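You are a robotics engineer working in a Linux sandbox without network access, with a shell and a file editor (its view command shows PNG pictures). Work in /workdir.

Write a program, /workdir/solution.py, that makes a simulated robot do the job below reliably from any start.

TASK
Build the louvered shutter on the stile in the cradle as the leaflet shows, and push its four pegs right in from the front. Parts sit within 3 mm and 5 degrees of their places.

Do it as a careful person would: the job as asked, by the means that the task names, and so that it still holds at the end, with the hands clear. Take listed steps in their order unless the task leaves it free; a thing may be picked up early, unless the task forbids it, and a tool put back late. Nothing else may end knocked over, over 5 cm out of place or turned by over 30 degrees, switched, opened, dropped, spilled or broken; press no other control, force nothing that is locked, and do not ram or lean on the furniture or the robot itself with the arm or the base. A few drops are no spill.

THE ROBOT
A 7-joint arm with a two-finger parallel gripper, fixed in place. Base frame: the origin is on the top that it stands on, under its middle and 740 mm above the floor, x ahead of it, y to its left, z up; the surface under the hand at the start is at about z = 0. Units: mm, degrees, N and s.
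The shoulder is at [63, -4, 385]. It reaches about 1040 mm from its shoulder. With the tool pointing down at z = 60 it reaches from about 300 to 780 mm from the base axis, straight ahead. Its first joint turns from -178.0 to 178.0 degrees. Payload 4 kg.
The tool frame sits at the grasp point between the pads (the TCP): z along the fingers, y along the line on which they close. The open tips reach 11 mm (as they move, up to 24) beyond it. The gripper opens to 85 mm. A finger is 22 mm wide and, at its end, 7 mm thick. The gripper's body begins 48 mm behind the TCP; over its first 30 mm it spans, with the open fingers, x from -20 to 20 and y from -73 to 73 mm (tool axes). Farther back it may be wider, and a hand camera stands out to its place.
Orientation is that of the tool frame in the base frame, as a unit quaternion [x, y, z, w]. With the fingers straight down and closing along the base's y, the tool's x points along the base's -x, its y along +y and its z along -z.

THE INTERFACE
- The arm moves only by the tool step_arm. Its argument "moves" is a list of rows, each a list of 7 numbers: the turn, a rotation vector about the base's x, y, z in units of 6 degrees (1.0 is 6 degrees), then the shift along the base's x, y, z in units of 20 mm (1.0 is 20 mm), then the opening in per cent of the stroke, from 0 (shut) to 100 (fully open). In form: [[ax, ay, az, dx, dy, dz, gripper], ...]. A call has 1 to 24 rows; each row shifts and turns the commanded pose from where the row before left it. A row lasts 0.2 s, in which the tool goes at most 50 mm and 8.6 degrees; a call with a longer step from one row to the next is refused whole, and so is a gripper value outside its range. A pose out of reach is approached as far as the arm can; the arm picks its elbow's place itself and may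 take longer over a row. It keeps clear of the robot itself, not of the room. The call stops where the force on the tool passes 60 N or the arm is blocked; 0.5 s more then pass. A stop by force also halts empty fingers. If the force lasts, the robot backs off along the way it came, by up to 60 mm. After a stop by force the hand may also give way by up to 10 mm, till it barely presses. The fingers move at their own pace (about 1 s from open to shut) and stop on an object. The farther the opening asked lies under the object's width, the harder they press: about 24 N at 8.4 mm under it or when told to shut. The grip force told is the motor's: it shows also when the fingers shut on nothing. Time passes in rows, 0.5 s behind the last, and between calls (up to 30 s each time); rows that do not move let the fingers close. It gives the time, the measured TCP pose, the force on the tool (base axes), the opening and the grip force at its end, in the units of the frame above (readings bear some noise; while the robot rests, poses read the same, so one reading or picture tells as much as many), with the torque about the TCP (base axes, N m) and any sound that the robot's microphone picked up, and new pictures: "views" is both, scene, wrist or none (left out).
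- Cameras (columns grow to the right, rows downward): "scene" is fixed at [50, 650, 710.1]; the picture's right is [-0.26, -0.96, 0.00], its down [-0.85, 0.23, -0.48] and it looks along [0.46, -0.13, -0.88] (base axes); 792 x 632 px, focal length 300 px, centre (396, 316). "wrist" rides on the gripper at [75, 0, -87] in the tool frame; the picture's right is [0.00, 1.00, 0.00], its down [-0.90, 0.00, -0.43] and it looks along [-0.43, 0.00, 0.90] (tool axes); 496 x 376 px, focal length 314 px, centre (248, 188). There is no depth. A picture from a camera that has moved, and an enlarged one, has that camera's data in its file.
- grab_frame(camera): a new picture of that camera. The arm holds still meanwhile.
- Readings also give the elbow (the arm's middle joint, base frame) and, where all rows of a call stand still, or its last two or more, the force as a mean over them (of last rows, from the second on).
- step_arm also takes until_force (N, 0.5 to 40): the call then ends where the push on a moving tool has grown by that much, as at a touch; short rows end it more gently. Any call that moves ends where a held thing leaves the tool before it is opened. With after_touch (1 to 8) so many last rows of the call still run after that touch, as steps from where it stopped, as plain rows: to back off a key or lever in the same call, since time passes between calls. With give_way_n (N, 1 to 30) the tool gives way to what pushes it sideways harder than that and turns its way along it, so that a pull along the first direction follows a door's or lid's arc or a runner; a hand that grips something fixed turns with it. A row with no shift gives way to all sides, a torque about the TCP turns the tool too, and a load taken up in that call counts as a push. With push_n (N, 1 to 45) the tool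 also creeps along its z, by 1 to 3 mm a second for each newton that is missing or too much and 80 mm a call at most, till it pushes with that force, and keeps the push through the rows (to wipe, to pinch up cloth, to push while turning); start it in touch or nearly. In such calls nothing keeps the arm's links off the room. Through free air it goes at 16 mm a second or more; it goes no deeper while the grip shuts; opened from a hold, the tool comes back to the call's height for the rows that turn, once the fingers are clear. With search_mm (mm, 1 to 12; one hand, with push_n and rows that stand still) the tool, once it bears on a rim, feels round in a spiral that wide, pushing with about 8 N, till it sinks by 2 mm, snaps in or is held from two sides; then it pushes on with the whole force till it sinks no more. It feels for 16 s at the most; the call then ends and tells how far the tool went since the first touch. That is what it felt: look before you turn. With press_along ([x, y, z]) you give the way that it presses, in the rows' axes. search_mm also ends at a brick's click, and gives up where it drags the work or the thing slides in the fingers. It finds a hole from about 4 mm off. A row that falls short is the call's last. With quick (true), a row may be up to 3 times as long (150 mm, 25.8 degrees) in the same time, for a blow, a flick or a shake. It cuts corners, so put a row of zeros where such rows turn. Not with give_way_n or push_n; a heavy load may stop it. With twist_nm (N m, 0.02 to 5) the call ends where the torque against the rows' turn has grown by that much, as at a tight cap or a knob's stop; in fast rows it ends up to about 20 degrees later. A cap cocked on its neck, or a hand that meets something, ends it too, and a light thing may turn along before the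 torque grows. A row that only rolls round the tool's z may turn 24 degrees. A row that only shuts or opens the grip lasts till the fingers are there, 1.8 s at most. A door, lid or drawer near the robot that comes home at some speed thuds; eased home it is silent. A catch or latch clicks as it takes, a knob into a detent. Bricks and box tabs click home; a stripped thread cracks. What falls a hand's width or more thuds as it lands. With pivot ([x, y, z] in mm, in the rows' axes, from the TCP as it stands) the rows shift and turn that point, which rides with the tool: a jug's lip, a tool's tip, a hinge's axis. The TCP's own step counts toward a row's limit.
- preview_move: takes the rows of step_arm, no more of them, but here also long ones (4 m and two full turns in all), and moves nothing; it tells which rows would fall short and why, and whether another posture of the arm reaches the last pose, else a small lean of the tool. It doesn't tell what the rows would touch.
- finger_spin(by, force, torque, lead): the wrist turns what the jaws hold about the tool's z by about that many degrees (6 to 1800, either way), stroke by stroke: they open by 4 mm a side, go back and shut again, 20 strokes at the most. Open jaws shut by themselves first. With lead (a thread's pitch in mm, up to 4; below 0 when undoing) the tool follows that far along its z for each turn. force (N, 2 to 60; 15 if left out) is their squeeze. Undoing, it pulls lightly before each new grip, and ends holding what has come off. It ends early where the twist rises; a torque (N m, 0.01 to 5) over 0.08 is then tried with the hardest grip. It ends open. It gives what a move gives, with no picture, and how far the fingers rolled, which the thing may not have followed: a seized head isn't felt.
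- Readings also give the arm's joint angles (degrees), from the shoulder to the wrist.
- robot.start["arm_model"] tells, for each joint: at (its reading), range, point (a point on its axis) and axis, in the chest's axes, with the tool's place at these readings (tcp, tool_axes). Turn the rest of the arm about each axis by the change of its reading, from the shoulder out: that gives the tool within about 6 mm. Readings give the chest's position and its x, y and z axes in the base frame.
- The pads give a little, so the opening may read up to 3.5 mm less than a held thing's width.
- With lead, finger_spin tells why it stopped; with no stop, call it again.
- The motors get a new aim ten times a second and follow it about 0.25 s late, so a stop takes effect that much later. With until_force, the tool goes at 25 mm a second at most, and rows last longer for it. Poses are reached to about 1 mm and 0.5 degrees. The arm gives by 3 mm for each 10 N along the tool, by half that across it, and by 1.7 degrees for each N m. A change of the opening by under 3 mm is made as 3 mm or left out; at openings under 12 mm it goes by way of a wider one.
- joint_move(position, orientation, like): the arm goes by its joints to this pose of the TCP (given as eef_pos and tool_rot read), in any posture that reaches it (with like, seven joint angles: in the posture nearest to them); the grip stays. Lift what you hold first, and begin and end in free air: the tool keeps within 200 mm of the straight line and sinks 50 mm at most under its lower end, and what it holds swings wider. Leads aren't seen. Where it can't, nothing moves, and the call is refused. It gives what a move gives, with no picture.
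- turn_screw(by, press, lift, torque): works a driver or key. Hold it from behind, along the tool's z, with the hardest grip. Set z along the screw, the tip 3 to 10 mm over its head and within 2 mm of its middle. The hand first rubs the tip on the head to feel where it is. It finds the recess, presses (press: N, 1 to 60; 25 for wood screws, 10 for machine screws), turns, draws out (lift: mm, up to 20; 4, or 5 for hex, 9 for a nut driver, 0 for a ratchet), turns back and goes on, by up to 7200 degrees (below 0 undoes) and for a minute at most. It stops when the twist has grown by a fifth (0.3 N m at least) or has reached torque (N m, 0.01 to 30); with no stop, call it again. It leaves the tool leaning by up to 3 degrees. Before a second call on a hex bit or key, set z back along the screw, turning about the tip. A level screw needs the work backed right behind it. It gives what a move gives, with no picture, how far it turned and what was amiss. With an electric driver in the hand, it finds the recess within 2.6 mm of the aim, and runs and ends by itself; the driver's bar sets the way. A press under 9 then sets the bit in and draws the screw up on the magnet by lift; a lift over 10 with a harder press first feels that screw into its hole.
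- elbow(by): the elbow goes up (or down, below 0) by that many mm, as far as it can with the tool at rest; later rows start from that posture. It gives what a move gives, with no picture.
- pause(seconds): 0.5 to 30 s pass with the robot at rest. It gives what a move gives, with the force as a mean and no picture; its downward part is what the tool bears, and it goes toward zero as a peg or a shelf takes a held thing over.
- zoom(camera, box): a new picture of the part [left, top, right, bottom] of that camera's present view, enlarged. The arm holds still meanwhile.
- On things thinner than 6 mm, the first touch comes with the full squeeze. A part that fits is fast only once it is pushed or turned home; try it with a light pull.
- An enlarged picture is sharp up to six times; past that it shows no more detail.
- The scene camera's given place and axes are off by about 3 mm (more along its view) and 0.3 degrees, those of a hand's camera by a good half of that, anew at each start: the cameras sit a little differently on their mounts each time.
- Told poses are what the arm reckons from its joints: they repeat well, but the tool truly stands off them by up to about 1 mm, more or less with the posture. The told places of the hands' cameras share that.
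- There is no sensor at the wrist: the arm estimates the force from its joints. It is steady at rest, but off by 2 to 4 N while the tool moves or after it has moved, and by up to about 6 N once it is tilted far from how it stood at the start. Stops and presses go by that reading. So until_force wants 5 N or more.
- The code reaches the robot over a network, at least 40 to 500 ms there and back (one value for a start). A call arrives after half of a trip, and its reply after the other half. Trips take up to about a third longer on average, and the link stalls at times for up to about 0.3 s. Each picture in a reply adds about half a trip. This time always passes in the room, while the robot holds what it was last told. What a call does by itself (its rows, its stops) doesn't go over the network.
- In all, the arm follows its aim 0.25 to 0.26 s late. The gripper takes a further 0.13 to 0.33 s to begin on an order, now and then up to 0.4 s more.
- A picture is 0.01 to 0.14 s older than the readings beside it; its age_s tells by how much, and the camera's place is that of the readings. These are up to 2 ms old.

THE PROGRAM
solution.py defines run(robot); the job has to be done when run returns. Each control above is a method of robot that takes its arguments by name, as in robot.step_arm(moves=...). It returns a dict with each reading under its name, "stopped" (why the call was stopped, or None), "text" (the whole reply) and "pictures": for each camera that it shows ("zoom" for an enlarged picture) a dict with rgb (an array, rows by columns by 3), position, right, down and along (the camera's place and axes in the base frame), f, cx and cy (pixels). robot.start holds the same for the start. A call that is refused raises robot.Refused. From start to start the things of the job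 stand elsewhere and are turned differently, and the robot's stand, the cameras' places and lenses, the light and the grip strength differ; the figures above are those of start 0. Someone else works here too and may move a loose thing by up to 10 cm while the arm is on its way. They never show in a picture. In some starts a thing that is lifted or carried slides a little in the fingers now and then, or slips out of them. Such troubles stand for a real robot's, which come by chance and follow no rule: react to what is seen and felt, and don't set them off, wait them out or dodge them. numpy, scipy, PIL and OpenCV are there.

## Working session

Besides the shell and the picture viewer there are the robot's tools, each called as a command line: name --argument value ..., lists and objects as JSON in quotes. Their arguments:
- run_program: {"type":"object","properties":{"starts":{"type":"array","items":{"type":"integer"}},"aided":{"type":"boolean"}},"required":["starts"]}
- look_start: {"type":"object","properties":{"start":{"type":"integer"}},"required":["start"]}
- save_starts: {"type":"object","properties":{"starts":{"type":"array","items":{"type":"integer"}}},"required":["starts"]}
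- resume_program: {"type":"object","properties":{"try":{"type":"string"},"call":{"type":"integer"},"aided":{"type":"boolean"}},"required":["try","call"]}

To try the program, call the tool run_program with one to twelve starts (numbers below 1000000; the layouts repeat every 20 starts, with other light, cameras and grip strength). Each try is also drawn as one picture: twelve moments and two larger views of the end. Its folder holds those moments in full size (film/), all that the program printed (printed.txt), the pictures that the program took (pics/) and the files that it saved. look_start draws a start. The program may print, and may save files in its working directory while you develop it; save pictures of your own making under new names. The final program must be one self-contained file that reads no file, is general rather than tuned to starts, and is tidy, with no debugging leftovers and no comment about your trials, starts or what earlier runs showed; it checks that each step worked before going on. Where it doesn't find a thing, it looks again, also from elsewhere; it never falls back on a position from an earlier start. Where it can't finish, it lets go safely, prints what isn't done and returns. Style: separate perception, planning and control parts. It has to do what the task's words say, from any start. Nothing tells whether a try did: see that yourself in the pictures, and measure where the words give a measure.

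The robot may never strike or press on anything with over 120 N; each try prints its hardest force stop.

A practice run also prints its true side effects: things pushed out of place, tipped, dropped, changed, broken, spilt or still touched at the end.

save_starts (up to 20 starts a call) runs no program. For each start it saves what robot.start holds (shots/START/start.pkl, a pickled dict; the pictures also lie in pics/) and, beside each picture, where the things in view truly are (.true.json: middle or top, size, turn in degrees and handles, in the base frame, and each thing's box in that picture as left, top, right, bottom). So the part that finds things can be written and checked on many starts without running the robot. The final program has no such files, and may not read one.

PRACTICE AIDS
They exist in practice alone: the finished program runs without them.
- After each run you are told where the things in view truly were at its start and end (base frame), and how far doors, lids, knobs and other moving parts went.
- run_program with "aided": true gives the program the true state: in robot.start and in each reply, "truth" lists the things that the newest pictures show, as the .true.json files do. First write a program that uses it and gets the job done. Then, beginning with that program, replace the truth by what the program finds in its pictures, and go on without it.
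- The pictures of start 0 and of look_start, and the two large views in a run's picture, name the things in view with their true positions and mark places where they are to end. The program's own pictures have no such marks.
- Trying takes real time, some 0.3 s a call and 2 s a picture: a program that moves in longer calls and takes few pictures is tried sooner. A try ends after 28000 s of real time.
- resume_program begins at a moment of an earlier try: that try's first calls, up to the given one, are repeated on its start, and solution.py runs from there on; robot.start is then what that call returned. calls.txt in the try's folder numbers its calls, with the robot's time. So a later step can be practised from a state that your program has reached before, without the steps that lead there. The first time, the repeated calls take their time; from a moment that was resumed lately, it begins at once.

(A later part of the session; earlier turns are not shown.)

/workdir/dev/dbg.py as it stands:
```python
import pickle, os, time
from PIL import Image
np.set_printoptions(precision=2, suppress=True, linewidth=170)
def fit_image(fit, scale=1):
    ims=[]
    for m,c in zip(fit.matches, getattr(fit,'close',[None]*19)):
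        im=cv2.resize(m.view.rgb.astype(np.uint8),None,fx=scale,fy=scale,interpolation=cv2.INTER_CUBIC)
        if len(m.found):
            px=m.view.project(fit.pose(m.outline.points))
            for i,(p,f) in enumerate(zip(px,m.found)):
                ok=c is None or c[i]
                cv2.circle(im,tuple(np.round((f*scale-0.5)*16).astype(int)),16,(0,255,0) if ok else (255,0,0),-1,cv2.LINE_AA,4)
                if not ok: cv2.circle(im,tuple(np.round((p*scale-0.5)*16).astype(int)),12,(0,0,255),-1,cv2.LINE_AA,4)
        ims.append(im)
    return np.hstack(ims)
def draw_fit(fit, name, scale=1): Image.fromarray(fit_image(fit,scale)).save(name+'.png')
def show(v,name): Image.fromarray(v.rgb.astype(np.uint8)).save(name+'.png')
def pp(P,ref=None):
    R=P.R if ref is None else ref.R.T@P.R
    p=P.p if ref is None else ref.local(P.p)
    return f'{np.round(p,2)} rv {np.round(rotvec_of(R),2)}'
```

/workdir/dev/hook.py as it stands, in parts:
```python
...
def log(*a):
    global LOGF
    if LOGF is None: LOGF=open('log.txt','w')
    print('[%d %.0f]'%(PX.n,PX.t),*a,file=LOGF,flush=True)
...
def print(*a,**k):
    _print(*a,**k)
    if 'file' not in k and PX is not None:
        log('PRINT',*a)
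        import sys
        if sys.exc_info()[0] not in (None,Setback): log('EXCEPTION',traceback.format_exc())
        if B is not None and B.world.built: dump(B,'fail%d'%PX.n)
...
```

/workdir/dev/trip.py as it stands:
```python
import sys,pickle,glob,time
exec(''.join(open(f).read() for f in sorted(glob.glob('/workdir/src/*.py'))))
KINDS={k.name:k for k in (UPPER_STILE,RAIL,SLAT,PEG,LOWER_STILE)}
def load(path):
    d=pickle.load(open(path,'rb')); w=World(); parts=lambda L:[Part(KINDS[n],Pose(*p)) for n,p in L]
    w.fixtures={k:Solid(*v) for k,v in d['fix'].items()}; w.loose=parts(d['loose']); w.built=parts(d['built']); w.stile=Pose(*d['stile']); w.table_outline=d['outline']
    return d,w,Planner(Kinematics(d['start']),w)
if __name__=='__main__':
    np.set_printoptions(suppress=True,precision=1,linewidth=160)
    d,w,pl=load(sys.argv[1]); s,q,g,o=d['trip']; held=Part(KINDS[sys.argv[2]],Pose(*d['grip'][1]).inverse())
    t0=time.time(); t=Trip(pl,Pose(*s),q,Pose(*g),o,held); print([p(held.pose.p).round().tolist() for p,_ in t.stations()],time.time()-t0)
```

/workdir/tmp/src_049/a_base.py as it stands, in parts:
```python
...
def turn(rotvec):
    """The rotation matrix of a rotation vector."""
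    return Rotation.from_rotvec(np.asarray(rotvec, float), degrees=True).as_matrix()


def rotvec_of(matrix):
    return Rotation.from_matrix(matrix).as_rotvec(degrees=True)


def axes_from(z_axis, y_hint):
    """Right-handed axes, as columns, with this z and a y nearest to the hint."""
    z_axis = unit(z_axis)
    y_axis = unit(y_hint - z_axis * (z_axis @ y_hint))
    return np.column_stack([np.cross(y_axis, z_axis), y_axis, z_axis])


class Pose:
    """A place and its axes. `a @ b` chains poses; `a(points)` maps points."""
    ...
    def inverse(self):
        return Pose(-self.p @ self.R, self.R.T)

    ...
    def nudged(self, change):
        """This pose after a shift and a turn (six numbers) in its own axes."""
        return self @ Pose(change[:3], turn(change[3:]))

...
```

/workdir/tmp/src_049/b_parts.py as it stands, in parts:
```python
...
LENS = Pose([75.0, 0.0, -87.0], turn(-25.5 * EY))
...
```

```bash
cd /workdir; cut -c1-260 runs/051_start85/log.txt | grep -v wood
```

```text
[430 884] ===== upper stile
[433 888] V1 ['stopped', 'text', 'taken', 'pictures'] pic [-1.52 -0.77  0.1 ] rv [ 0.07 -0.1  -0.02]
[435 891] V2 pause [0. 0. 0.] rv [0. 0. 0.] pic [-1.52 -0.77  0.1 ] rv [ 0.07 -0.1  -0.02] aim [-0.21 -0.37 -0.29] rv [ 0.08  0.   -0.32] [0.915, -0.382, -0.121, -0.049]
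[438 898] V1 ['stopped', 'text', 'taken', 'pictures'] pic [-0.86  0.33  0.18] rv [-0.03 -0.03  0.01]
[440 901] V2 pause [-0.06 -0.02 -0.13] rv [0. 0. 0.] pic [-0.81  0.37  0.31] rv [-0.03 -0.03  0.  ] aim [-0.31 -0.18  0.32] rv [0.05 0.15 0.03] [-0.123, 0.977, -0.021, -0.171]
[443 906] V1 ['stopped', 'text', 'taken', 'pictures'] pic [-0.38 -0.87  0.22] rv [ 0.06  0.09 -0.06]
[445 908] V2 pause [-0.45 -0.24 -0.05] rv [ 0.02  0.01 -0.1 ] pic [-0.08 -0.54  0.34] rv [0.03 0.09 0.02] aim [ 0.12 -0.12  0.05] rv [-0.08  0.03 -0.11] [0.499, 0.849, 0.087, -0.15]
[449 920] V1 ['stopped', 'text', 'taken', 'pictures'] pic [-0.97 -0.52  0.49] rv [ 0.13 -0.04 -0.01]
[451 922] V2 pause [-0.02  0.14  0.01] rv [0. 0. 0.] pic [-0.88 -0.71  0.45] rv [ 0.12 -0.03 -0.01] aim [0.15 0.07 0.09] rv [-0.07  0.03 -0.04] [0.918, -0.315, -0.229, -0.079]
[452 922] fit lying upper stile [ 0.68 -0.46 -0.  ] rv [ 0.    0.   -0.35] sup 0.70 end 1.00 n 260
[453 926] feel 0.1 err [-0.3 -0.2  0.3] F [0.5 0.  1.1] T [0.17, 0.15, 0.05]
[454 927] opening 0 -> 30.1 grip 25.8
[459 936] V1 ['stopped', 'text', 'taken', 'pictures'] pic [-0.44 -0.85  0.47] rv [0.18 0.07 0.06]
[461 938] V2 pause [-0.08  0.28  0.16] rv [0. 0. 0.] pic [-0.34 -1.14  0.39] rv [0.18 0.06 0.06] aim [ 0.38 -0.13  0.14] rv [0.15 0.11 0.07] [0.896, 0.372, -0.224, 0.094]
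[462 938] fit held upper stile [-0.01  1.32 -2.89] rv [-0.53  0.47  0.18] sup 0.82 end 1.00 n 97
[462 938] fit built rail [-0.16 -0.23 -1.  ] rv [-0.04  0.    0.  ] sup 0.88 end 0.87 n 56
[464 942] V1 ['stopped', 'text', 'taken', 'pictures'] pic [-0.84 -0.94 -0.57] rv [ 0.12  0.02 -0.01]
[466 944] V2 pause [-0.25  0.07 -0.32] rv [0. 0. 0.] pic [-0.63 -1.    0.03] rv [ 0.12 -0.01 -0.01] aim [-0.15  0.38 -0.37] rv [0.05 0.07 0.1 ] [0.896, 0.372, -0.224, 0.093]
[467 944] fit held upper stile [-0.02  0.63  3.09] rv [-0.17 -0.56  0.28] sup 0.99 end 1.00 n 119
[467 944] fit built rail [-0.31 -0.9  -0.91] rv [0.02 0.   0.  ] sup 0.96 end 0.95 n 74
[476 966] STOP stopped in row 7: the force on the tool changed by as much as was asked; the commanded pose now lies on the row's line, as far along as the tool got F [-0.2, 0.3, -4.1]
[477 968] STOP stopped in row 3: the force on the tool changed by as much as was asked; the commanded pose now lies on the row's line, as far along as the tool got F [-0.8, -0.3, -2.3]
[478 970] STOP stopped in row 7: the force on the tool changed by as much as was asked; the commanded pose now lies on the row's line, as far along as the tool got F [-0.2, 0.4, -0.3]
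[479 972] STOP stopped in row 4: the force on the tool changed by as much as was asked; the commanded pose now lies on the row's line, as far along as the tool got F [-0.7, 0.4, -0.2]
[479 972] feel 9.1 err [ 0.8 -0.2  9.1] F [-0.7  0.4 -0.2] T [-0.17, 0.32, 0.13]
[479 972] lower_stile 7.1
[482 976] STOP stopped in row 5: the force on the tool changed by as much as was asked; the commanded pose now lies on the row's line, as far along as the tool got F [-1.7, 0.3, 0.6]
[483 978] STOP stopped in row 3: the force on the tool changed by as much as was asked; the commanded pose now lies on the row's line, as far along as the tool got F [-1.3, 0.7, -2.5]
[483 978] feel 10.8 err [ 0.8  0.2 10.8] F [-1.3  0.7 -2.5] T [-0.05, 0.07, 0.12]
[483 978] lower_stile 8.8
[486 982] STOP stopped in row 4: the force on the tool changed by as much as was asked; the commanded pose now lies on the row's line, as far along as the tool got F [-0.6, 0.8, -1.2]
[487 983] STOP stopped in row 3: the force on the tool changed by as much as was asked; the commanded pose now lies on the row's line, as far along as the tool got F [-0.6, 1.4, -1.3]
[487 983] feel 13.4 err [ 1.1 -0.2 13.5] F [-0.6  1.4 -1.3] T [-0.19, 0.31, 0.08]
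[487 983] lower_stile 11.5
[492 990] V1 ['stopped', 'text', 'taken', 'pictures'] pic [-0.83 -1.5   0.43] rv [0.16 0.12 0.06]
[494 993] V2 pause [-0.31  0.14 -0.29] rv [ 0.03 -0.01  0.1 ] pic [-0.5  -1.56  0.6 ] rv [ 0.13  0.13 -0.03] aim [-0.11 -0.12  0.44] rv [ 0.09 -0.06  0.  ] [0.897, 0.369, -0.226, 0.087]
[495 993] fit held upper stile [-0.06  0.47 -0.33] rv [-0.21 -0.59 -0.01] sup 0.97 end 1.00 n 117
[495 993] fit built rail [ 0.09 -0.5  -1.24] rv [-0.02  0.    0.  ] sup 0.94 end 0.92 n 75
[497 996] V1 ['stopped', 'text', 'taken', 'pictures'] pic [-1.01 -0.92  0.13] rv [0.19 0.1  0.02]
[499 999] V2 pause [-0.47  0.28  0.02] rv [0. 0. 0.] pic [-0.65 -1.13  0.05] rv [0.18 0.1  0.02] aim [ 0.29  0.53 -0.46] rv [0.05 0.05 0.01] [0.897, 0.369, -0.227, 0.087]
[500 999] fit held upper stile [-0.05 -0.42  0.29] rv [ 0.25  0.04 -0.  ] sup 0.98 end 1.00 n 119
[500 999] fit built rail [-0.33 -0.77 -0.75] rv [-0.  0.  0.] sup 0.95 end 0.94 n 88
[509 1022] STOP stopped in row 8: the force on the tool changed by as much as was asked; the commanded pose now lies on the row's line, as far along as the tool got F [-0.8, -1.5, -2.4]
[510 1023] STOP stopped in row 3: the force on the tool changed by as much as was asked; the commanded pose now lies on the row's line, as far along as the tool got F [-1.4, -1.2, -0.5]
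[510 1023] feel 19.5 err [-0.2 -0.8 19.4] F [-1.4 -1.2 -0.5] T [0.15, 0.22, 0.1]
[510 1023] lower_stile 17.6
[513 1028] STOP stopped in row 5: the force on the tool changed by as much as was asked; the commanded pose now lies on the row's line, as far along as the tool got F [-0.5, 0.2, -0.4]
[514 1029] STOP stopped in row 3: the force on the tool changed by as much as was asked; the commanded pose now lies on the row's line, as far along as the tool got F [0.0, 1.2, -3.1]
[514 1029] feel 10.7 err [ 0.4 -0.6 10.8] F [ 0.   1.2 -3.1] T [-0.06, 0.16, 0.08]
[514 1029] lower_stile 8.6
[517 1033] STOP stopped in row 4: the force on the tool changed by as much as was asked; the commanded pose now lies on the row's line, as far along as the tool got F [-0.6, 0.7, -0.7]
[518 1035] STOP stopped in row 3: the force on the tool changed by as much as was asked; the commanded pose now lies on the row's line, as far along as the tool got F [-0.5, 0.8, -1.1]
[518 1035] feel 13.3 err [ 1.4  0.1 13.4] F [-0.5  0.8 -1.1] T [0.0, 0.21, 0.1]
[518 1035] lower_stile 11.3
[519 1036] PRINT upper stile: the upper stile does not go on
[521 1038] V1 ['stopped', 'text', 'taken', 'pictures'] pic [-0.08 -1.31  0.51] rv [0.13 0.11 0.05]
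[523 1040] V2 pause [ 0.19 -0.13  0.35] rv [0. 0. 0.] pic [-0.22 -1.18  0.25] rv [0.13 0.11 0.05] aim [-0.09 -0.27 -0.57] rv [-0.19  0.    0.46] [0.895, 0.371, -0.232, 0.086]
[524 1040] fit held upper stile [-0.04  0.37 -0.51] rv [-0.1  -0.55  0.03] sup 0.98 end 1.00 n 117
[526 1046] V1 ['stopped', 'text', 'taken', 'pictures'] pic [-0.14 -1.66 -0.33] rv [ 0.08  0.06 -0.05]
[528 1048] V2 pause [ 0.16 -0.31 -0.54] rv [0. 0. 0.] pic [-0.29 -1.29  0.09] rv [ 0.09  0.06 -0.05] aim [ 0.15  0.31 -0.2 ] rv [-0.12 -0.25 -0.16] [0.905, 0.343, -0.236, 0.082]
[529 1048] fit held upper stile [-0.04  0.25  0.94] rv [-0.03  0.    0.1 ] sup 0.96 end 1.00 n 113
[531 1053] feel -0.3 err [ 0.  -0.6 -0.3] F [-0.9  2.1 -2.5] T [-0.1, 0.05, 0.19]
[532 1055] opening 38.1 -> 37.6 grip 0.0
[536 1062] V1 ['stopped', 'text', 'taken', 'pictures'] pic [-1.58 -0.51 -0.28] rv [ 0.13 -0.1   0.07]
[538 1064] V2 pause [0. 0. 0.] rv [0. 0. 0.] pic [-1.58 -0.52 -0.29] rv [ 0.14 -0.11  0.07] aim [-0.08  0.02 -0.02] rv [-0.18  0.04 -0.01] [0.933, -0.357, 0.041, 0.014]
[541 1069] V1 ['stopped', 'text', 'taken', 'pictures'] pic [-1.62 -1.27 -0.18] rv [0.14 0.04 0.13]
[543 1072] V2 pause [-0.26  0.17 -0.2 ] rv [0. 0. 0.] pic [-1.31 -1.42 -0.06] rv [0.13 0.05 0.13] aim [-0.35  0.19 -0.12] rv [ 0.04  0.05 -0.03] [0.955, 0.24, 0.168, -0.042]
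[547 1077] V1 ['stopped', 'text', 'taken', 'pictures'] pic [-0.39 -1.47  0.16] rv [ 0.14 -0.09  0.09]
[549 1079] V2 pause [0. 0. 0.] rv [0. 0. 0.] pic [-0.39 -1.47  0.16] rv [ 0.13 -0.09  0.09] aim [ 0.31 -0.21  0.03] rv [ 0.19 -0.17  0.06] [0.933, 0.359, 0.002, 0.001]
[550 1079] fit lying upper stile [ 2.   -1.12 -0.  ] rv [ 0.    0.   -0.16] sup 0.97 end 1.00 n 299
[551 1083] feel -0.3 err [-0.   0.3 -0.2] F [0.2 1.8 0.6] T [-0.02, 0.29, -0.1]
[552 1085] opening 0 -> 30.1 grip 25.6
[555 1090] V1 ['stopped', 'text', 'taken', 'pictures'] pic [-0.31 -1.33  0.33] rv [ 0.21  0.02 -0.  ]
[557 1092] V2 pause [0.35 0.21 0.1 ] rv [ 0.   -0.   -0.11] pic [-0.59 -1.44  0.23] rv [0.2  0.02 0.1 ] aim [-0.14 -0.07  0.2 ] rv [-0.17 -0.19  0.15] [0.924, 0.384, 0.001, -0.002]
[558 1092] fit held upper stile [0.   1.74 1.38] rv [-0.98 -3.03 -0.24] sup 0.84 end 1.00 n 32
[558 1092] fit built rail [ 0.07 -0.57 -0.74] rv [-0. -0.  0.] sup 0.92 end 0.97 n 98
[560 1096] V1 ['stopped', 'text', 'taken', 'pictures'] pic [-0.48 -1.27 -0.03] rv [ 0.12 -0.01  0.12]
[562 1098] V2 pause [-0.07 -0.07 -0.2 ] rv [-0.06 -0.15 -0.  ] pic [-0.58 -1.08  0.25] rv [0.19 0.12 0.14] aim [ 0.06  0.58 -0.19] rv [0.11 0.04 0.19] [0.923, 0.384, 0.0, 0.001]
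[563 1098] fit held upper stile [ 0.   -0.08  0.39] rv [0.08 4.61 0.68] sup 0.92 end 1.00 n 35
[563 1098] fit built rail [-0.01 -0.9  -0.53] rv [-0.02 -0.    0.  ] sup 0.92 end 0.97 n 122
[572 1121] STOP stopped in row 10: the force on the tool changed by as much as was asked; the commanded pose now lies on the row's line, as far along as the tool got F [0.9, 0.2, -1.2]
[573 1122] STOP stopped in row 3: the force on the tool changed by as much as was asked; the commanded pose now lies on the row's line, as far along as the tool got F [1.1, 0.7, -3.8]
[573 1122] feel 15.2 err [ 0.1 -1.2 14.8] F [ 1.1  0.7 -3.8] T [0.13, 0.31, -0.13]
[573 1122] lower_stile 13.2
[576 1126] STOP stopped in row 4: the force on the tool changed by as much as was asked; the commanded pose now lies on the row's line, as far along as the tool got F [3.0, 0.0, -0.8]
[577 1128] STOP stopped in row 3: the force on the tool changed by as much as was asked; the commanded pose now lies on the row's line, as far along as the tool got F [1.9, -0.8, -1.2]
[577 1128] feel 15.0 err [-0.1 -0.8 14.1] F [ 1.9 -0.8 -1.2] T [0.36, 0.38, -0.17]
[577 1128] lower_stile 13.0
[580 1132] STOP stopped in row 4: the force on the tool changed by as much as was asked; the commanded pose now lies on the row's line, as far along as the tool got F [1.2, -0.3, -1.2]
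[581 1133] STOP stopped in row 3: the force on the tool changed by as much as was asked; the commanded pose now lies on the row's line, as far along as the tool got F [1.6, 0.3, 0.0]
[581 1133] feel 14.6 err [-0.5 -1.7 14.3] F [1.6 0.3 0. ] T [0.01, 0.42, -0.2]
[581 1133] lower_stile 12.6
[586 1143] V1 ['stopped', 'text', 'taken', 'pictures'] pic [-0.37 -1.32 -0.18] rv [0.02 0.1  0.1 ]
[588 1145] V2 pause [ 0.15 -0.01 -0.3 ] rv [-0.15  0.06 -0.  ] pic [-0.44 -1.21  0.02] rv [0.16 0.03 0.09] aim [ 0.23 -0.06  0.11] rv [ 0.23 -0.06 -0.02] [0.925, 0.379, 0.011, -0.011]
[589 1145] fit held upper stile [ 0.    0.57 -1.26] rv [-0.34 -0.25 -0.18] sup 0.97 end 1.00 n 36
[589 1145] fit built rail [-0.2  -0.93 -0.34] rv [ 0.04  0.   -0.  ] sup 0.88 end 0.98 n 98
[591 1150] V1 ['stopped', 'text', 'taken', 'pictures'] pic [-0.48 -1.11  0.29] rv [0.14 0.08 0.07]
[593 1152] V2 pause [ 0.    0.14 -0.  ] rv [0. 0. 0.] pic [-0.49 -1.26  0.39] rv [0.14 0.07 0.07] aim [0.43 0.03 0.22] rv [ 0.08  0.01 -0.02] [0.925, 0.379, 0.01, -0.012]
[594 1152] fit held upper stile [ 0.   -0.08 -0.66] rv [0.04 0.08 0.03] sup 0.97 end 1.00 n 36
[594 1152] fit built rail [ 0.02 -0.78 -0.19] rv [0.04 0.   0.  ] sup 0.92 end 0.99 n 130
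[603 1176] feel 1.9 err [2.1 0.2 2.9] F [-0.5  0.8  2.9] T [-0.05, 0.0, 0.01]
[603 1176] lower_stile -0.1
[604 1178] opening 35.1 -> 35.6 grip 0.0
[606 1180] V1 ['stopped', 'text', 'taken', 'pictures'] pic [-0.22 -1.24  0.55] rv [0.17 0.1  0.01]
[608 1182] V2 pause [0.06 0.08 0.4 ] rv [0. 0. 0.] pic [-0.39 -1.39  0.33] rv [0.18 0.08 0.01] aim [-0.6  -0.9   1.21] rv [-0.05  0.25  0.05] [0.925, 0.38, 0.005, -0.014]
[609 1182] PRINT calls 609 time 1182.1
```

```bash
cd /workdir; ls runs/051_start85/pics | grep json | tr '\n' ' '; echo; grep -c V2 runs/051_start85/log.txt; cat src/n_look.py | sed -n 1,75p; sed -n '/^class Pose/,/^def /p' src/a_base.py | head -70
```

```text
480_wrist.json 483_wrist.json 485_wrist.json 486_wrist.json 488_wrist.json 490_wrist.json 491_wrist.json 493_wrist.json 495_wrist.json 496_wrist.json 499_wrist.json 501_wrist.json 502_wrist.json 510_wrist.json 512_wrist.json 513_wrist.json 515_wrist.json 517_wrist.json 518_wrist.json 544_wrist.json 546_wrist.json 547_wrist.json 549_wrist.json 551_wrist.json 552_wrist.json 574_wrist.json 576_wrist.json 577_wrist.json 579_wrist.json 581_wrist.json 582_wrist.json 589_wrist.json 591_wrist.json 592_wrist.json 594_wrist.json 596_wrist.json 597_wrist.json 600_wrist.json 602_wrist.json 603_wrist.json 608_wrist.json 611_wrist.json 612_wrist.json 614_wrist.json 616_wrist.json 617_wrist.json 640_wrist.json 642_wrist.json 643_wrist.json 645_wrist.json 648_wrist.json 649_wrist.json 661_wrist.json 663_wrist.json 664_wrist.json 
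18
class Lookout:
    """Takes the hand camera about and keeps the world up to date."""

    OVERVIEW = ((-380, -90), (400, -30), (200, 150), (0, -100))
    SECOND_OVERVIEW = ((-200, 120), (-200, -170), (250, -150), (420, 120), (0, 150))
    UNKNOWN = Solid.box((-2000, 2000), (-2000, 2000), (0, 300))

    def __init__(self, arm):
        self.arm, self.planner, self.world = arm, arm.planner, arm.planner.world
        self.table = None
        self.searched = []

    def look_at(self, points, distance, enlarged=False, **options):
        """A list with a view of the points, or an empty one if the arm can't get to see them."""
        arm, points = self.arm, np.atleast_2d(points)
        for pose in self.planner.viewpoints(points, distance, arm.joints, arm.STROKE, **options)[:3]:
            try:
                arm.travel(pose, None if arm.held else arm.STROKE)
            except Setback:
                continue
            return [arm.view(points if enlarged else None)]
        return []

    def overview(self, places):
        """Views from high up of places on the table, given in the lower stile's frame."""
        return [view for x, y in places for view in self.look_at(self.world.stile([x, y, -36]), 560)]

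    def view_ends(self, part):
        """Close views of a long part's two ends."""
        return [view for end in (-1, 1) for view in self.look_at(part.pose(end * part.kind.half[0] * EX), 240)]

    def view_flank(self, part):
        """A slanting view across a long part."""
        across = bearing(part.pose.x) + 90 - bearing(self.planner.kinematics.outward(part.pose.p))
        return self.look_at(part.pose.p, 260, yaws=across + np.array([0, 25, -25, 180, 155, 205]), leans=(58, -18))

    def find_cradle(self):
        """Looks round until the lower stile is seen, and returns that view."""
        foot = self.planner.kinematics.shoulder * [1, 1, 0]
        for angle in (30, -10, 70, -50, 110):
            centre = foot + 350 * heading(angle)
            for view in self.look_at(centre, 560):
                self.world.stile = find_lower_stile(view, centre, foot)
                if self.world.stile is not None:
                    return view
        raise Setback("the cradle is not to be seen")

    def first_survey(self):
        """Finds the cradle and the leaflet, calibrates the camera on the lower stile, and finds the parts."""
        arm, world = self.arm, self.world
        world.fixtures["leaflet"] = self.UNKNOWN
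        views = [self.find_cradle(), *self.overview(self.OVERVIEW)]
        self.table = np.median([table_colour(view) for view in views], axis=0)
        leaflet = find_leaflet(views, self.table, world.stile)
        if leaflet is None:
            views += self.overview(self.SECOND_OVERVIEW)
            leaflet = find_leaflet(views, self.table, world.stile)
        world.fixtures["leaflet"] = Solid() if leaflet is None else LEAFLET.at(leaflet)
        close = [view for yaw in (0, -80, 80)
                 for view in self.look_at(world.stile(18 * EZ), 300, yaws=(yaw, yaw - 15, yaw + 15))]
        arm.mount, world.stile = calibrate(views + close, world.stile)
        world.fixtures["cradle"] = CRADLE.at(world.stile)
        world.built = [Part(LOWER_STILE, world.stile)]
        for view in views:
            view.remount(arm.mount)
        self._find_lying(views)
        if self.missing():
            self._find_lying(views + self.overview(self.SECOND_OVERVIEW))
        world.mark_table()
        for kind in self.missing():
            self._search(kind, views, [])

    def survey(self):
        """Finds all loose parts anew, and looks closely for those that are not where they were."""
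        world = self.world
class Pose:
    """A place and its axes. `a @ b` chains poses; `a(points)` maps points."""

    def __init__(self, position=(0, 0, 0), axes=None):
        self.p = np.array(position, float)
        self.R = np.eye(3) if axes is None else np.array(axes, float)

    x = property(lambda self: self.R[:, 0])
    y = property(lambda self: self.R[:, 1])
    z = property(lambda self: self.R[:, 2])

    def __call__(self, points):
        return np.asarray(points, float) @ self.R.T + self.p

    def __matmul__(self, other):
        return Pose(self(other.p), self.R @ other.R)

    def inverse(self):
        return Pose(-self.p @ self.R, self.R.T)

    def local(self, points):
        return (np.asarray(points, float) - self.p) @ self.R

    def shifted(self, shift):
        return Pose(self.p + shift, self.R)

    def turned(self, rotvec, about=None):
        """This pose turned about a point, by default its own origin."""
        about = self.p if about is None else about
        rotation = turn(rotvec)
        return Pose(about + rotation @ (self.p - about), rotation @ self.R)

    def nudged(self, change):
        """This pose after a shift and a turn (six numbers) in its own axes."""
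        return self @ Pose(change[:3], turn(change[3:]))

    def reversed(self):
        """This pose after a half turn about its own z."""
        return Pose(self.p, self.R * [-1, -1, 1])

    def toward(self, other, share):
        return Pose(self.p + share * (other.p - self.p),
                    turn(share * rotvec_of(other.R @ self.R.T)) @ self.R)


class Solid:
    """A union of boxes, each with its middle, half sizes and axes."""

    def __init__(self, centres=(), halves=(), axes=()):
        self.centres, self.halves = np.reshape(centres, (-1, 3)), np.reshape(halves, (-1, 3))
        self.axes = np.reshape(axes, (-1, 3, 3))

    @staticmethod
    def box(xs, ys, zs):
        spans = np.array([xs, ys, zs], float)
        return Solid(spans.mean(axis=1), np.ptp(spans, axis=1) / 2, np.eye(3))

    def __add__(self, other):
        return Solid(np.vstack([self.centres, other.centres]), np.vstack([self.halves, other.halves]),
                     np.concatenate([self.axes, other.axes]))

    def at(self, pose):
        return Solid(pose(self.centres), self.halves, pose.R @ self.axes)

    def grown(self, margin):
        return Solid(self.centres, self.halves + margin, self.axes)

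    def near(self, point, radius):
        keep = self._distances(point[None])[:, 0] < radius
        return Solid(self.centres[keep], self.halves[keep], self.axes[keep])
```

```bash
cd /workdir; cat > tmp/g85.py <<'E'
import json
exec(open('/workdir/dev/trip.py').read().split("if __name__")[0]); exec(open('/workdir/dev/dbg.py').read())
np.set_printoptions(suppress=True,precision=2,linewidth=160)
d,w,pl=load('/workdir/runs/049_start85/ck_upperstile.pkl')
def told(j): return Pose(j["position"], axes_from(j["along"], np.asarray(j["down"])))
st=d['start']; p0=Pose(st['eef_pos'],Rotation.from_quat(st['tool_rot']).as_matrix()); c0=told(st['pictures']['wrist']); cam=p0.inverse()@c0
print('start',st['eef_pos'],st['tool_rot'],'cam',pp(cam))
js=sorted(glob.glob('/workdir/runs/051_start85/pics/*.json'))[1:]
L=[l for l in open('/workdir/runs/051_start85/log.txt') if 'V2' in l]
pairs=[(p0,c0)]
for l,f in zip(L,js[1::3]):
    m=re.search(r'pic \[(.*?)\] rv \[(.*?)\] aim',l); D=Pose(list(map(float,m[1].split())),turn(np.array(list(map(float,m[2].split())))))
    C=told(json.load(open(f))); T=C@cam.inverse()@D.inverse(); pairs.append((T,C))
    print(T.p.round(),T.x,'cam in tool',pp(T.inverse()@C))
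def res(v,mode):
    out=[]
    for T,C in pairs:
        M=cam.nudged(v[:6]); X=T@M
        if mode=='world': X=Pose().nudged(v[6:])@X
        if mode=='about camera': X=Pose(X.p+v[6:9],turn(v[9:])@X.R)
        out+= [*(X.p-C.p),*(3*rotvec_of(X.R@C.R.T))]
    return np.array(out+list(v*0.01))
for mode in ('none','world','about camera'):
    r=least_squares(res,np.zeros(12),args=(mode,)); e=r.fun[:-12].reshape(-1,6)
    print(mode,r.x,'rms',e.std(axis=0)/[1,1,1,3,3,3],'M',pp(cam.nudged(r.x[:6])))
E
OMP_NUM_THREADS=1 python3 tmp/g85.py
```

```text
start [493.5, -237.3, 300.3] [0.002, 1.0, 0.001, 0.001] cam [ 75.73   0.37 -87.15] rv [-20.05 -19.92  88.36]
[430. -62. 408.] [ 0.68 -0.69 -0.26] cam in tool [ 74.36  -0.32 -86.92] rv [-20.08 -20.05  88.31]
[ 191. -350.  151.] [-0.91 -0.23  0.34] cam in tool [ 74.96   0.7  -86.8 ] rv [-20.1  -19.92  88.36]
[-136. -157.  151.] [-0.46  0.82  0.34] cam in tool [ 75.51  -0.1  -86.93] rv [-19.96 -19.88  88.38]
[   3. -244.   77.] [ 0.7  -0.54 -0.47] cam in tool [ 74.89  -0.17 -86.66] rv [-19.98 -20.03  88.32]
[ 273. -100.  258.] [ 0.62  0.62 -0.47] cam in tool [ 75.3   -0.42 -86.84] rv [-19.86 -20.02  88.38]
[516. 144. 258.] [ 0.62  0.62 -0.47] cam in tool [ 75.11  -0.46 -87.11] rv [-19.97 -20.02  88.32]
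[ 275. -101.  258.] [ 0.63  0.62 -0.47] cam in tool [ 75.03  -1.03 -86.72] rv [-19.85 -19.91  88.31]
[517. 142. 258.] [ 0.62  0.62 -0.47] cam in tool [ 74.93  -0.46 -87.23] rv [-19.83 -19.98  88.35]
[340.  36. 305.] [ 0.62  0.62 -0.48] cam in tool [ 75.34  -0.55 -87.04] rv [-19.86 -19.94  88.39]
[ 523. -146.   94.] [ 0.65  0.58 -0.48] cam in tool [ 75.35  -0.85 -87.14] rv [-19.94 -19.93  88.29]
[ 368. -276.  157.] [ 0.74 -0.67  0.09] cam in tool [ 74.31   0.16 -87.29] rv [-20.02 -20.13  88.38]
[626. -37. 151.] [0.83 0.44 0.34] cam in tool [ 74.34  -0.68 -87.28] rv [-19.9  -20.01  88.46]
[ 517. -149.   74.] [0.74 0.67 0.  ] cam in tool [ 75.47  -0.78 -86.87] rv [-20.01 -20.11  88.4 ]
[ 246. -127.  256.] [0.71 0.71 0.  ] cam in tool [ 75.11  -0.63 -86.95] rv [-19.87 -20.08  88.41]
[489. 117. 255.] [ 0.7   0.71 -0.  ] cam in tool [ 74.96  -0.24 -87.06] rv [-19.79 -20.    88.47]
[ 245. -130.  254.] [0.71 0.7  0.03] cam in tool [ 75.24  -0.48 -87.17] rv [-19.89 -20.04  88.41]
[488. 113. 254.] [0.71 0.7  0.03] cam in tool [ 75.13  -0.58 -86.85] rv [-19.88 -19.99  88.4 ]
[336.  30. 257.] [0.71 0.7  0.02] cam in tool [ 75.22  -0.73 -86.92] rv [-19.85 -20.    88.34]
none [-0.75  0.53  0.42  0.03 -0.13 -0.02  0.    0.    0.    0.    0.    0.  ] rms [0.31 0.3  0.16 0.05 0.05 0.05] M [ 75.07  -0.38 -87.  ] rv [-19.93 -20.    88.37]
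world [-0.35  0.74  0.02  0.02 -0.1  -0.   -0.5   0.72 -0.33  0.04  0.01 -0.  ] rms [0.21 0.2  0.18 0.04 0.04 0.05] M [ 75.05   0.02 -87.45] rv [-19.96 -19.99  88.38]
about camera [-0.35  0.74  0.05 -0.   -0.09  0.03 -0.44  0.48 -0.42  0.1   0.02  0.01] rms [0.21 0.2  0.15 0.04 0.04 0.05] M [ 75.04   0.02 -87.42] rv [-20.   -19.99  88.4 ]
```

```bash
cd /workdir; cat > tmp/call.py <<'E'
exec(open('/workdir/dev/trip.py').read().split("if __name__")[0]); exec(open('/workdir/dev/dbg.py').read())
import os
np.set_printoptions(suppress=True,precision=2,linewidth=160)
def told(j): return Pose(j["position"], axes_from(j["along"], np.asarray(j["down"])))
rows=[]
for f in sorted(glob.glob('/workdir/runs/0[3-4]*/ck_upperstile.pkl')):
    d=pickle.load(open(f,'rb')); st=d['start']; p0=Pose(st['eef_pos'],Rotation.from_quat(st['tool_rot']).as_matrix()); c0=told(st['pictures']['wrist'])
    log=open(os.path.dirname(f)+'/log.txt').read()
    v=re.findall(r'lower_stile (\S+)',log)
    if not v or '===== rail 1' not in log: continue
    c=c0.p-p0(LENS.p); S=Pose(*d['stile']); U=[Pose(*p) for n,p in d['loose'] if n=='upper stile']
    r=rotvec_of(c0.R@(p0@LENS).R.T@np.eye(3)); rows.append(c)
    held=re.findall(r'fit held upper stile \[(.*?)\]',log)[:2]; hy=sum(float(h.split()[1]) for h in held)
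    print(f.split('/')[3],'c',c,'along place %.1f pick %.1f'%(c@S.x,c@U[0].x if U else 0),'mount',pp(Pose(*d['mount'])),'heldy %.1f'%hy,v[:4])
print(np.mean(rows,0),np.std(rows,0))
E
OMP_NUM_THREADS=1 python3 tmp/call.py
```

```text
030_start30 c [-0.15 -0.68  0.1 ] along place -0.7 pick -0.3 mount [ 2.96  0.34 -2.62] rv [ 0.03 -0.26 -0.07] heldy 0.2 ['-0.0']
030_start31 c [ 0.3  -0.17 -0.1 ] along place -0.2 pick -0.3 mount [-0.99 -1.34  0.63] rv [ 0.22 -0.15  0.1 ] heldy -0.4 ['3.5']
030_start32 c [ 0.4  -0.65  0.  ] along place -0.7 pick 0.1 mount [-0.94  1.01 -1.26] rv [ 0.06 -0.13 -0.02] heldy 0.9 ['0.7']
030_start33 c [-0.43 -0.83 -0.05] along place -0.8 pick 0.4 mount [-0.07  0.61 -2.16] rv [0.02 0.09 0.03] heldy 0.3 ['0.0']
030_start34 c [-0.6  1.  -0.2] along place 0.3 pick 1.1 mount [ 0.29  0.25 -0.51] rv [-0.04 -0.01  0.16] heldy 0.6 ['32.1', '32.3', '32.5', '32.3']
030_start35 c [-0.6  -0.45 -0.2 ] along place -0.5 pick -0.7 mount [-0.63  1.07  2.98] rv [-0.04  0.03 -0.02] heldy 0.4 ['0.1']
030_start36 c [ 0.9   0.45 -0.1 ] along place 0.4 pick -0.8 mount [0.58 1.62 0.45] rv [ 0.19 -0.06  0.2 ] heldy -0.7 ['0.4']
030_start47 c [-0.23 -0.45  0.05] along place -0.4 pick 0.0 mount [ 1.65 -0.03 -3.58] rv [-0.08  0.14 -0.06] heldy 0.3 ['0.6']
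031_start43 c [-0.9 -0.1 -0.2] along place -0.7 pick 0.4 mount [ 1.2   1.23 -2.14] rv [-0.08 -0.02 -0.03] heldy -0.3 ['12.3', '12.4', '12.2', '1.0']
031_start46 c [ 0.7 -0.9  0. ] along place -0.1 pick -1.1 mount [0.96 1.66 2.42] rv [-0.16  0.06  0.1 ] heldy -0.7 ['0.9']
035_start38 c [-0.3  -0.83 -0.3 ] along place -0.8 pick -0.3 mount [ 0.44  0.14 -0.32] rv [ 0.11  0.01 -0.07] heldy -0.5 ['0.3']
035_start40 c [ 0.27 -0.75 -0.05] along place -0.7 pick -0.1 mount [ 1.04  0.85 -3.46] rv [0.12 0.16 0.25] heldy 0.4 ['-0.2']
035_start41 c [ 0.87 -0.4   0.05] along place 0.3 pick -0.9 mount [-1.03 -1.08 -1.43] rv [ 0.01  0.08 -0.09] heldy -0.4 ['0.5']
035_start44 c [ 0.57 -0.53 -0.05] along place -0.5 pick -0.7 mount [-0.65  0.21 -0.68] rv [-0.18  0.01  0.06] heldy -0.5 ['-0.5']
035_start45 c [-0.2   0.65  0.2 ] along place 0.3 pick 0.6 mount [-1.48  0.1  -1.95] rv [ 0.07 -0.03  0.2 ] heldy 0.9 ['0.3']
035_start48 c [ 0.45  0.73 -0.1 ] along place 0.8 pick 0.2 mount [ 1.53  0.39 -2.3 ] rv [0.07 0.02 0.11] heldy -0.5 ['0.7']
035_start50 c [0.47 0.37 0.05] along place 0.4 pick 0.5 mount [ 0.7  -1.85 -0.19] rv [-0.24 -0.17  0.12] heldy -0.2 ['0.8']
036_start53 c [ 0.2  -0.95 -0.1 ] along place -0.9 pick -0.2 mount [-0.68  0.09 -1.61] rv [-0.02  0.07  0.13] heldy -0.5 ['-0.5']
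036_start54 c [-1.2 -0.9 -0.3] along place -1.5 pick 0.2 mount [-0.15  2.68  0.58] rv [-0.06 -0.01  0.09] heldy -0.2 ['-0.3']
036_start55 c [ 0.6  -0.15  0.  ] along place -0.2 pick 0.6 mount [-0.12  0.85 -0.94] rv [ 0.13 -0.06  0.09] heldy -1.4 ['-0.0']
036_start56 c [ 0.9  0.2 -0.1] along place 0.2 pick -0.9 mount [1.06 0.05 0.09] rv [0.05 0.01 0.07] heldy -1.1 ['0.4']
036_start57 c [-0.4  0.5  0.1] along place 0.1 pick 0.6 mount [-0.13  0.15 -3.09] rv [ 0.03 -0.1   0.09] heldy 0.5 ['0.4']
036_start58 c [-0.5  0.6  0.2] along place 0.1 pick 0.8 mount [-0.26  0.45 -1.76] rv [ 0.01 -0.1  -0.04] heldy 0.6 ['-0.3']
036_start59 c [ 0.57  0.07 -0.05] along place 0.5 pick -0.4 mount [-1.52  2.66 -0.77] rv [-0.03 -0.1  -0.09] heldy -0.6 ['0.7']
036_start60 c [ 0.7   0.47 -0.4 ] along place 0.5 pick 0.8 mount [-2.09 -0.76 -2.73] rv [-0.14  0.08  0.01] heldy -0.6 ['-0.4']
039_start61 c [-0.4   1.02  0.1 ] along place 0.4 pick 1.1 mount [ 0.87  0.03 -1.95] rv [ 0.06  0.37 -0.19] heldy 0.6 ['0.1']
039_start62 c [ 0.73  0.17 -0.15] along place 0.2 pick 0.7 mount [-0.74  0.1  -2.51] rv [ 0.15  0.26 -0.16] heldy -1.2 ['5.1', '9.7', '9.5', '0.2']
039_start64 c [-0.53 -0.4  -0.15] along place -0.4 pick 0.4 mount [-0.76 -1.06  1.85] rv [ 0.04 -0.    0.09] heldy 0.9 ['0.0']
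039_start65 c [-0.93 -0.25 -0.25] along place -0.8 pick 0.6 mount [-0.58 -0.06  0.15] rv [-0.1  -0.18  0.06] heldy 0.8 ['-0.1']
039_start66 c [ 0.85  0.4  -0.1 ] along place 0.9 pick -0.3 mount [ 3.86  0.95 -0.22] rv [ 0.07 -0.42  0.16] heldy -2.1 ['29.0', '28.7', '1.8']
039_start67 c [ 0.9   0.55 -0.2 ] along place 0.6 pick -0.6 mount [-0.25 -0.28 -3.82] rv [ 0.17 -0.02  0.21] heldy -0.2 ['-0.5']
039_start76 c [-0.53 -0.48  0.15] along place -0.5 pick 0.5 mount [ 0.12 -0.79 -2.92] rv [-0.12  0.06  0.04] heldy 0.7 ['0.5']
048_start68 c [-1.12  0.08 -0.45] along place -0.7 pick 0.8 mount [ 2.91  0.86 -1.39] rv [ 0.31 -0.34  0.05] heldy -0.5 ['13.5', '13.1', '13.1', '1.5']
048_start69 c [ 0.47  0.5  -0.05] along place 0.5 pick 0.5 mount [ 0.42 -0.61 -1.83] rv [-0.01 -0.03  0.15] heldy -0.2 ['-0.4']
048_start70 c [ 0.05 -0.58 -0.1 ] along place -0.6 pick -0.1 mount [-2.28  1.47  2.76] rv [0.1  0.02 0.17] heldy -0.1 ['-0.2']
048_start71 c [ 0.2  -1.15 -0.2 ] along place -1.2 pick -0.4 mount [-0.72  0.2  -0.22] rv [0.16 0.   0.04] heldy -0.3 ['-0.0']
048_start72 c [ 0.6 -0.4  0. ] along place -0.4 pick 0.4 mount [ 0.61  1.67 -1.  ] rv [-0.05 -0.02 -0.1 ] heldy 0.4 ['-0.1']
048_start74 c [ 0.6  -0.83  0.2 ] along place -0.2 pick -1.0 mount [ 1.78 -0.36 -1.28] rv [-0.05  0.01 -0.1 ] heldy 0.0 ['28.2', '28.9', '31.0', '31.0']
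048_start75 c [-0.33 -0.5  -0.05] along place -0.5 pick -0.4 mount [ 0.73 -1.44  1.58] rv [-0.04  0.05 -0.13] heldy 0.3 ['1.0']
048_start77 c [ 0.   -0.73 -0.1 ] along place -0.5 pick -0.6 mount [ 1.04 -0.18 -2.41] rv [-0.12  0.15  0.12] heldy -0.4 ['-0.3']
048_start78 c [-1.  -0.1 -0.1] along place -0.8 pick 0.7 mount [-0.95 -1.16  1.29] rv [ 0.04 -0.14 -0.25] heldy 0.4 ['0.4']
048_start79 c [-0.43  0.72  0.15] along place 0.2 pick 0.8 mount [ 0.18  0.01 -1.31] rv [ 0.1   0.11 -0.32] heldy 0.9 ['-0.7']
048_start80 c [-0.85  0.5  -0.1 ] along place 0.5 pick -0.7 mount [-0.25  0.01 -0.34] rv [-0.21 -0.08 -0.13] heldy 1.0 ['27.3', '27.4', '0.4']
049_start81 c [-0.9 -0.1 -0.1] along place -0.7 pick 0.5 mount [-0.03  0.34 -0.58] rv [-0.03 -0.28 -0.11] heldy 0.3 ['-0.3']
049_start82 c [-0.6  -0.25  0.1 ] along place -0.2 pick -0.6 mount [-0.92  0.86  2.19] rv [ 0.13  0.23 -0.11] heldy 1.2 ['0.3']
049_start83 c [0.6 0.8 0. ] along place 1.0 pick 0.3 mount [-0.12  0.66  2.17] rv [ 0.03  0.08 -0.08] heldy 0.1 ['0.3']
049_start84 c [-0.8  -0.25 -0.1 ] along place -0.3 pick 0.7 mount [-0.88  0.41  1.36] rv [ 0.05 -0.1   0.12] heldy 0.6 ['0.3']
049_start86 c [ 0.9  -1.05 -0.2 ] along place -0.1 pick -1.4 mount [-0.73 -1.46 -0.17] rv [ 0.01 -0.14 -0.01] heldy -0.5 ['12.9', '8.3', '12.9', '-0.1']
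049_start87 c [-0.9   0.25  0.2 ] along place 0.3 pick 0.9 mount [ 0.1  -0.45  0.28] rv [-0.04  0.12  0.01] heldy 1.3 ['8.1', '11.7', '11.3', '19.3']
049_start88 c [ 0.63 -0.4  -0.35] along place 0.2 pick -0.7 mount [2.3  0.9  0.43] rv [0.08 0.05 0.1 ] heldy -1.2 ['8.9', '12.9', '13.0', '0.4']
049_start89 c [0.17 0.52 0.15] along place 0.5 pick 0.2 mount [ 0.32 -1.57 -0.15] rv [-0.04 -0.21  0.12] heldy -1.2 ['0.9']
049_start90 c [-0.1  0.8 -0.2] along place 0.8 pick 0.1 mount [-0.71 -1.76  0.44] rv [-0.03 -0.03  0.03] heldy -0.5 ['11.0', '-0.3']
049_start91 c [ 0.67 -0.35  0.15] along place -0.4 pick -0.7 mount [-1.28  1.13 -2.94] rv [ 0.06  0.05 -0.09] heldy -0.9 ['-0.4']
049_start92 c [-0.23 -0.95 -0.45] along place -0.9 pick -0.6 mount [0.1  0.15 2.95] rv [ 0.18 -0.03  0.08] heldy -0.0 ['0.5']
[ 0.   -0.11 -0.07] [0.63 0.59 0.16]
```

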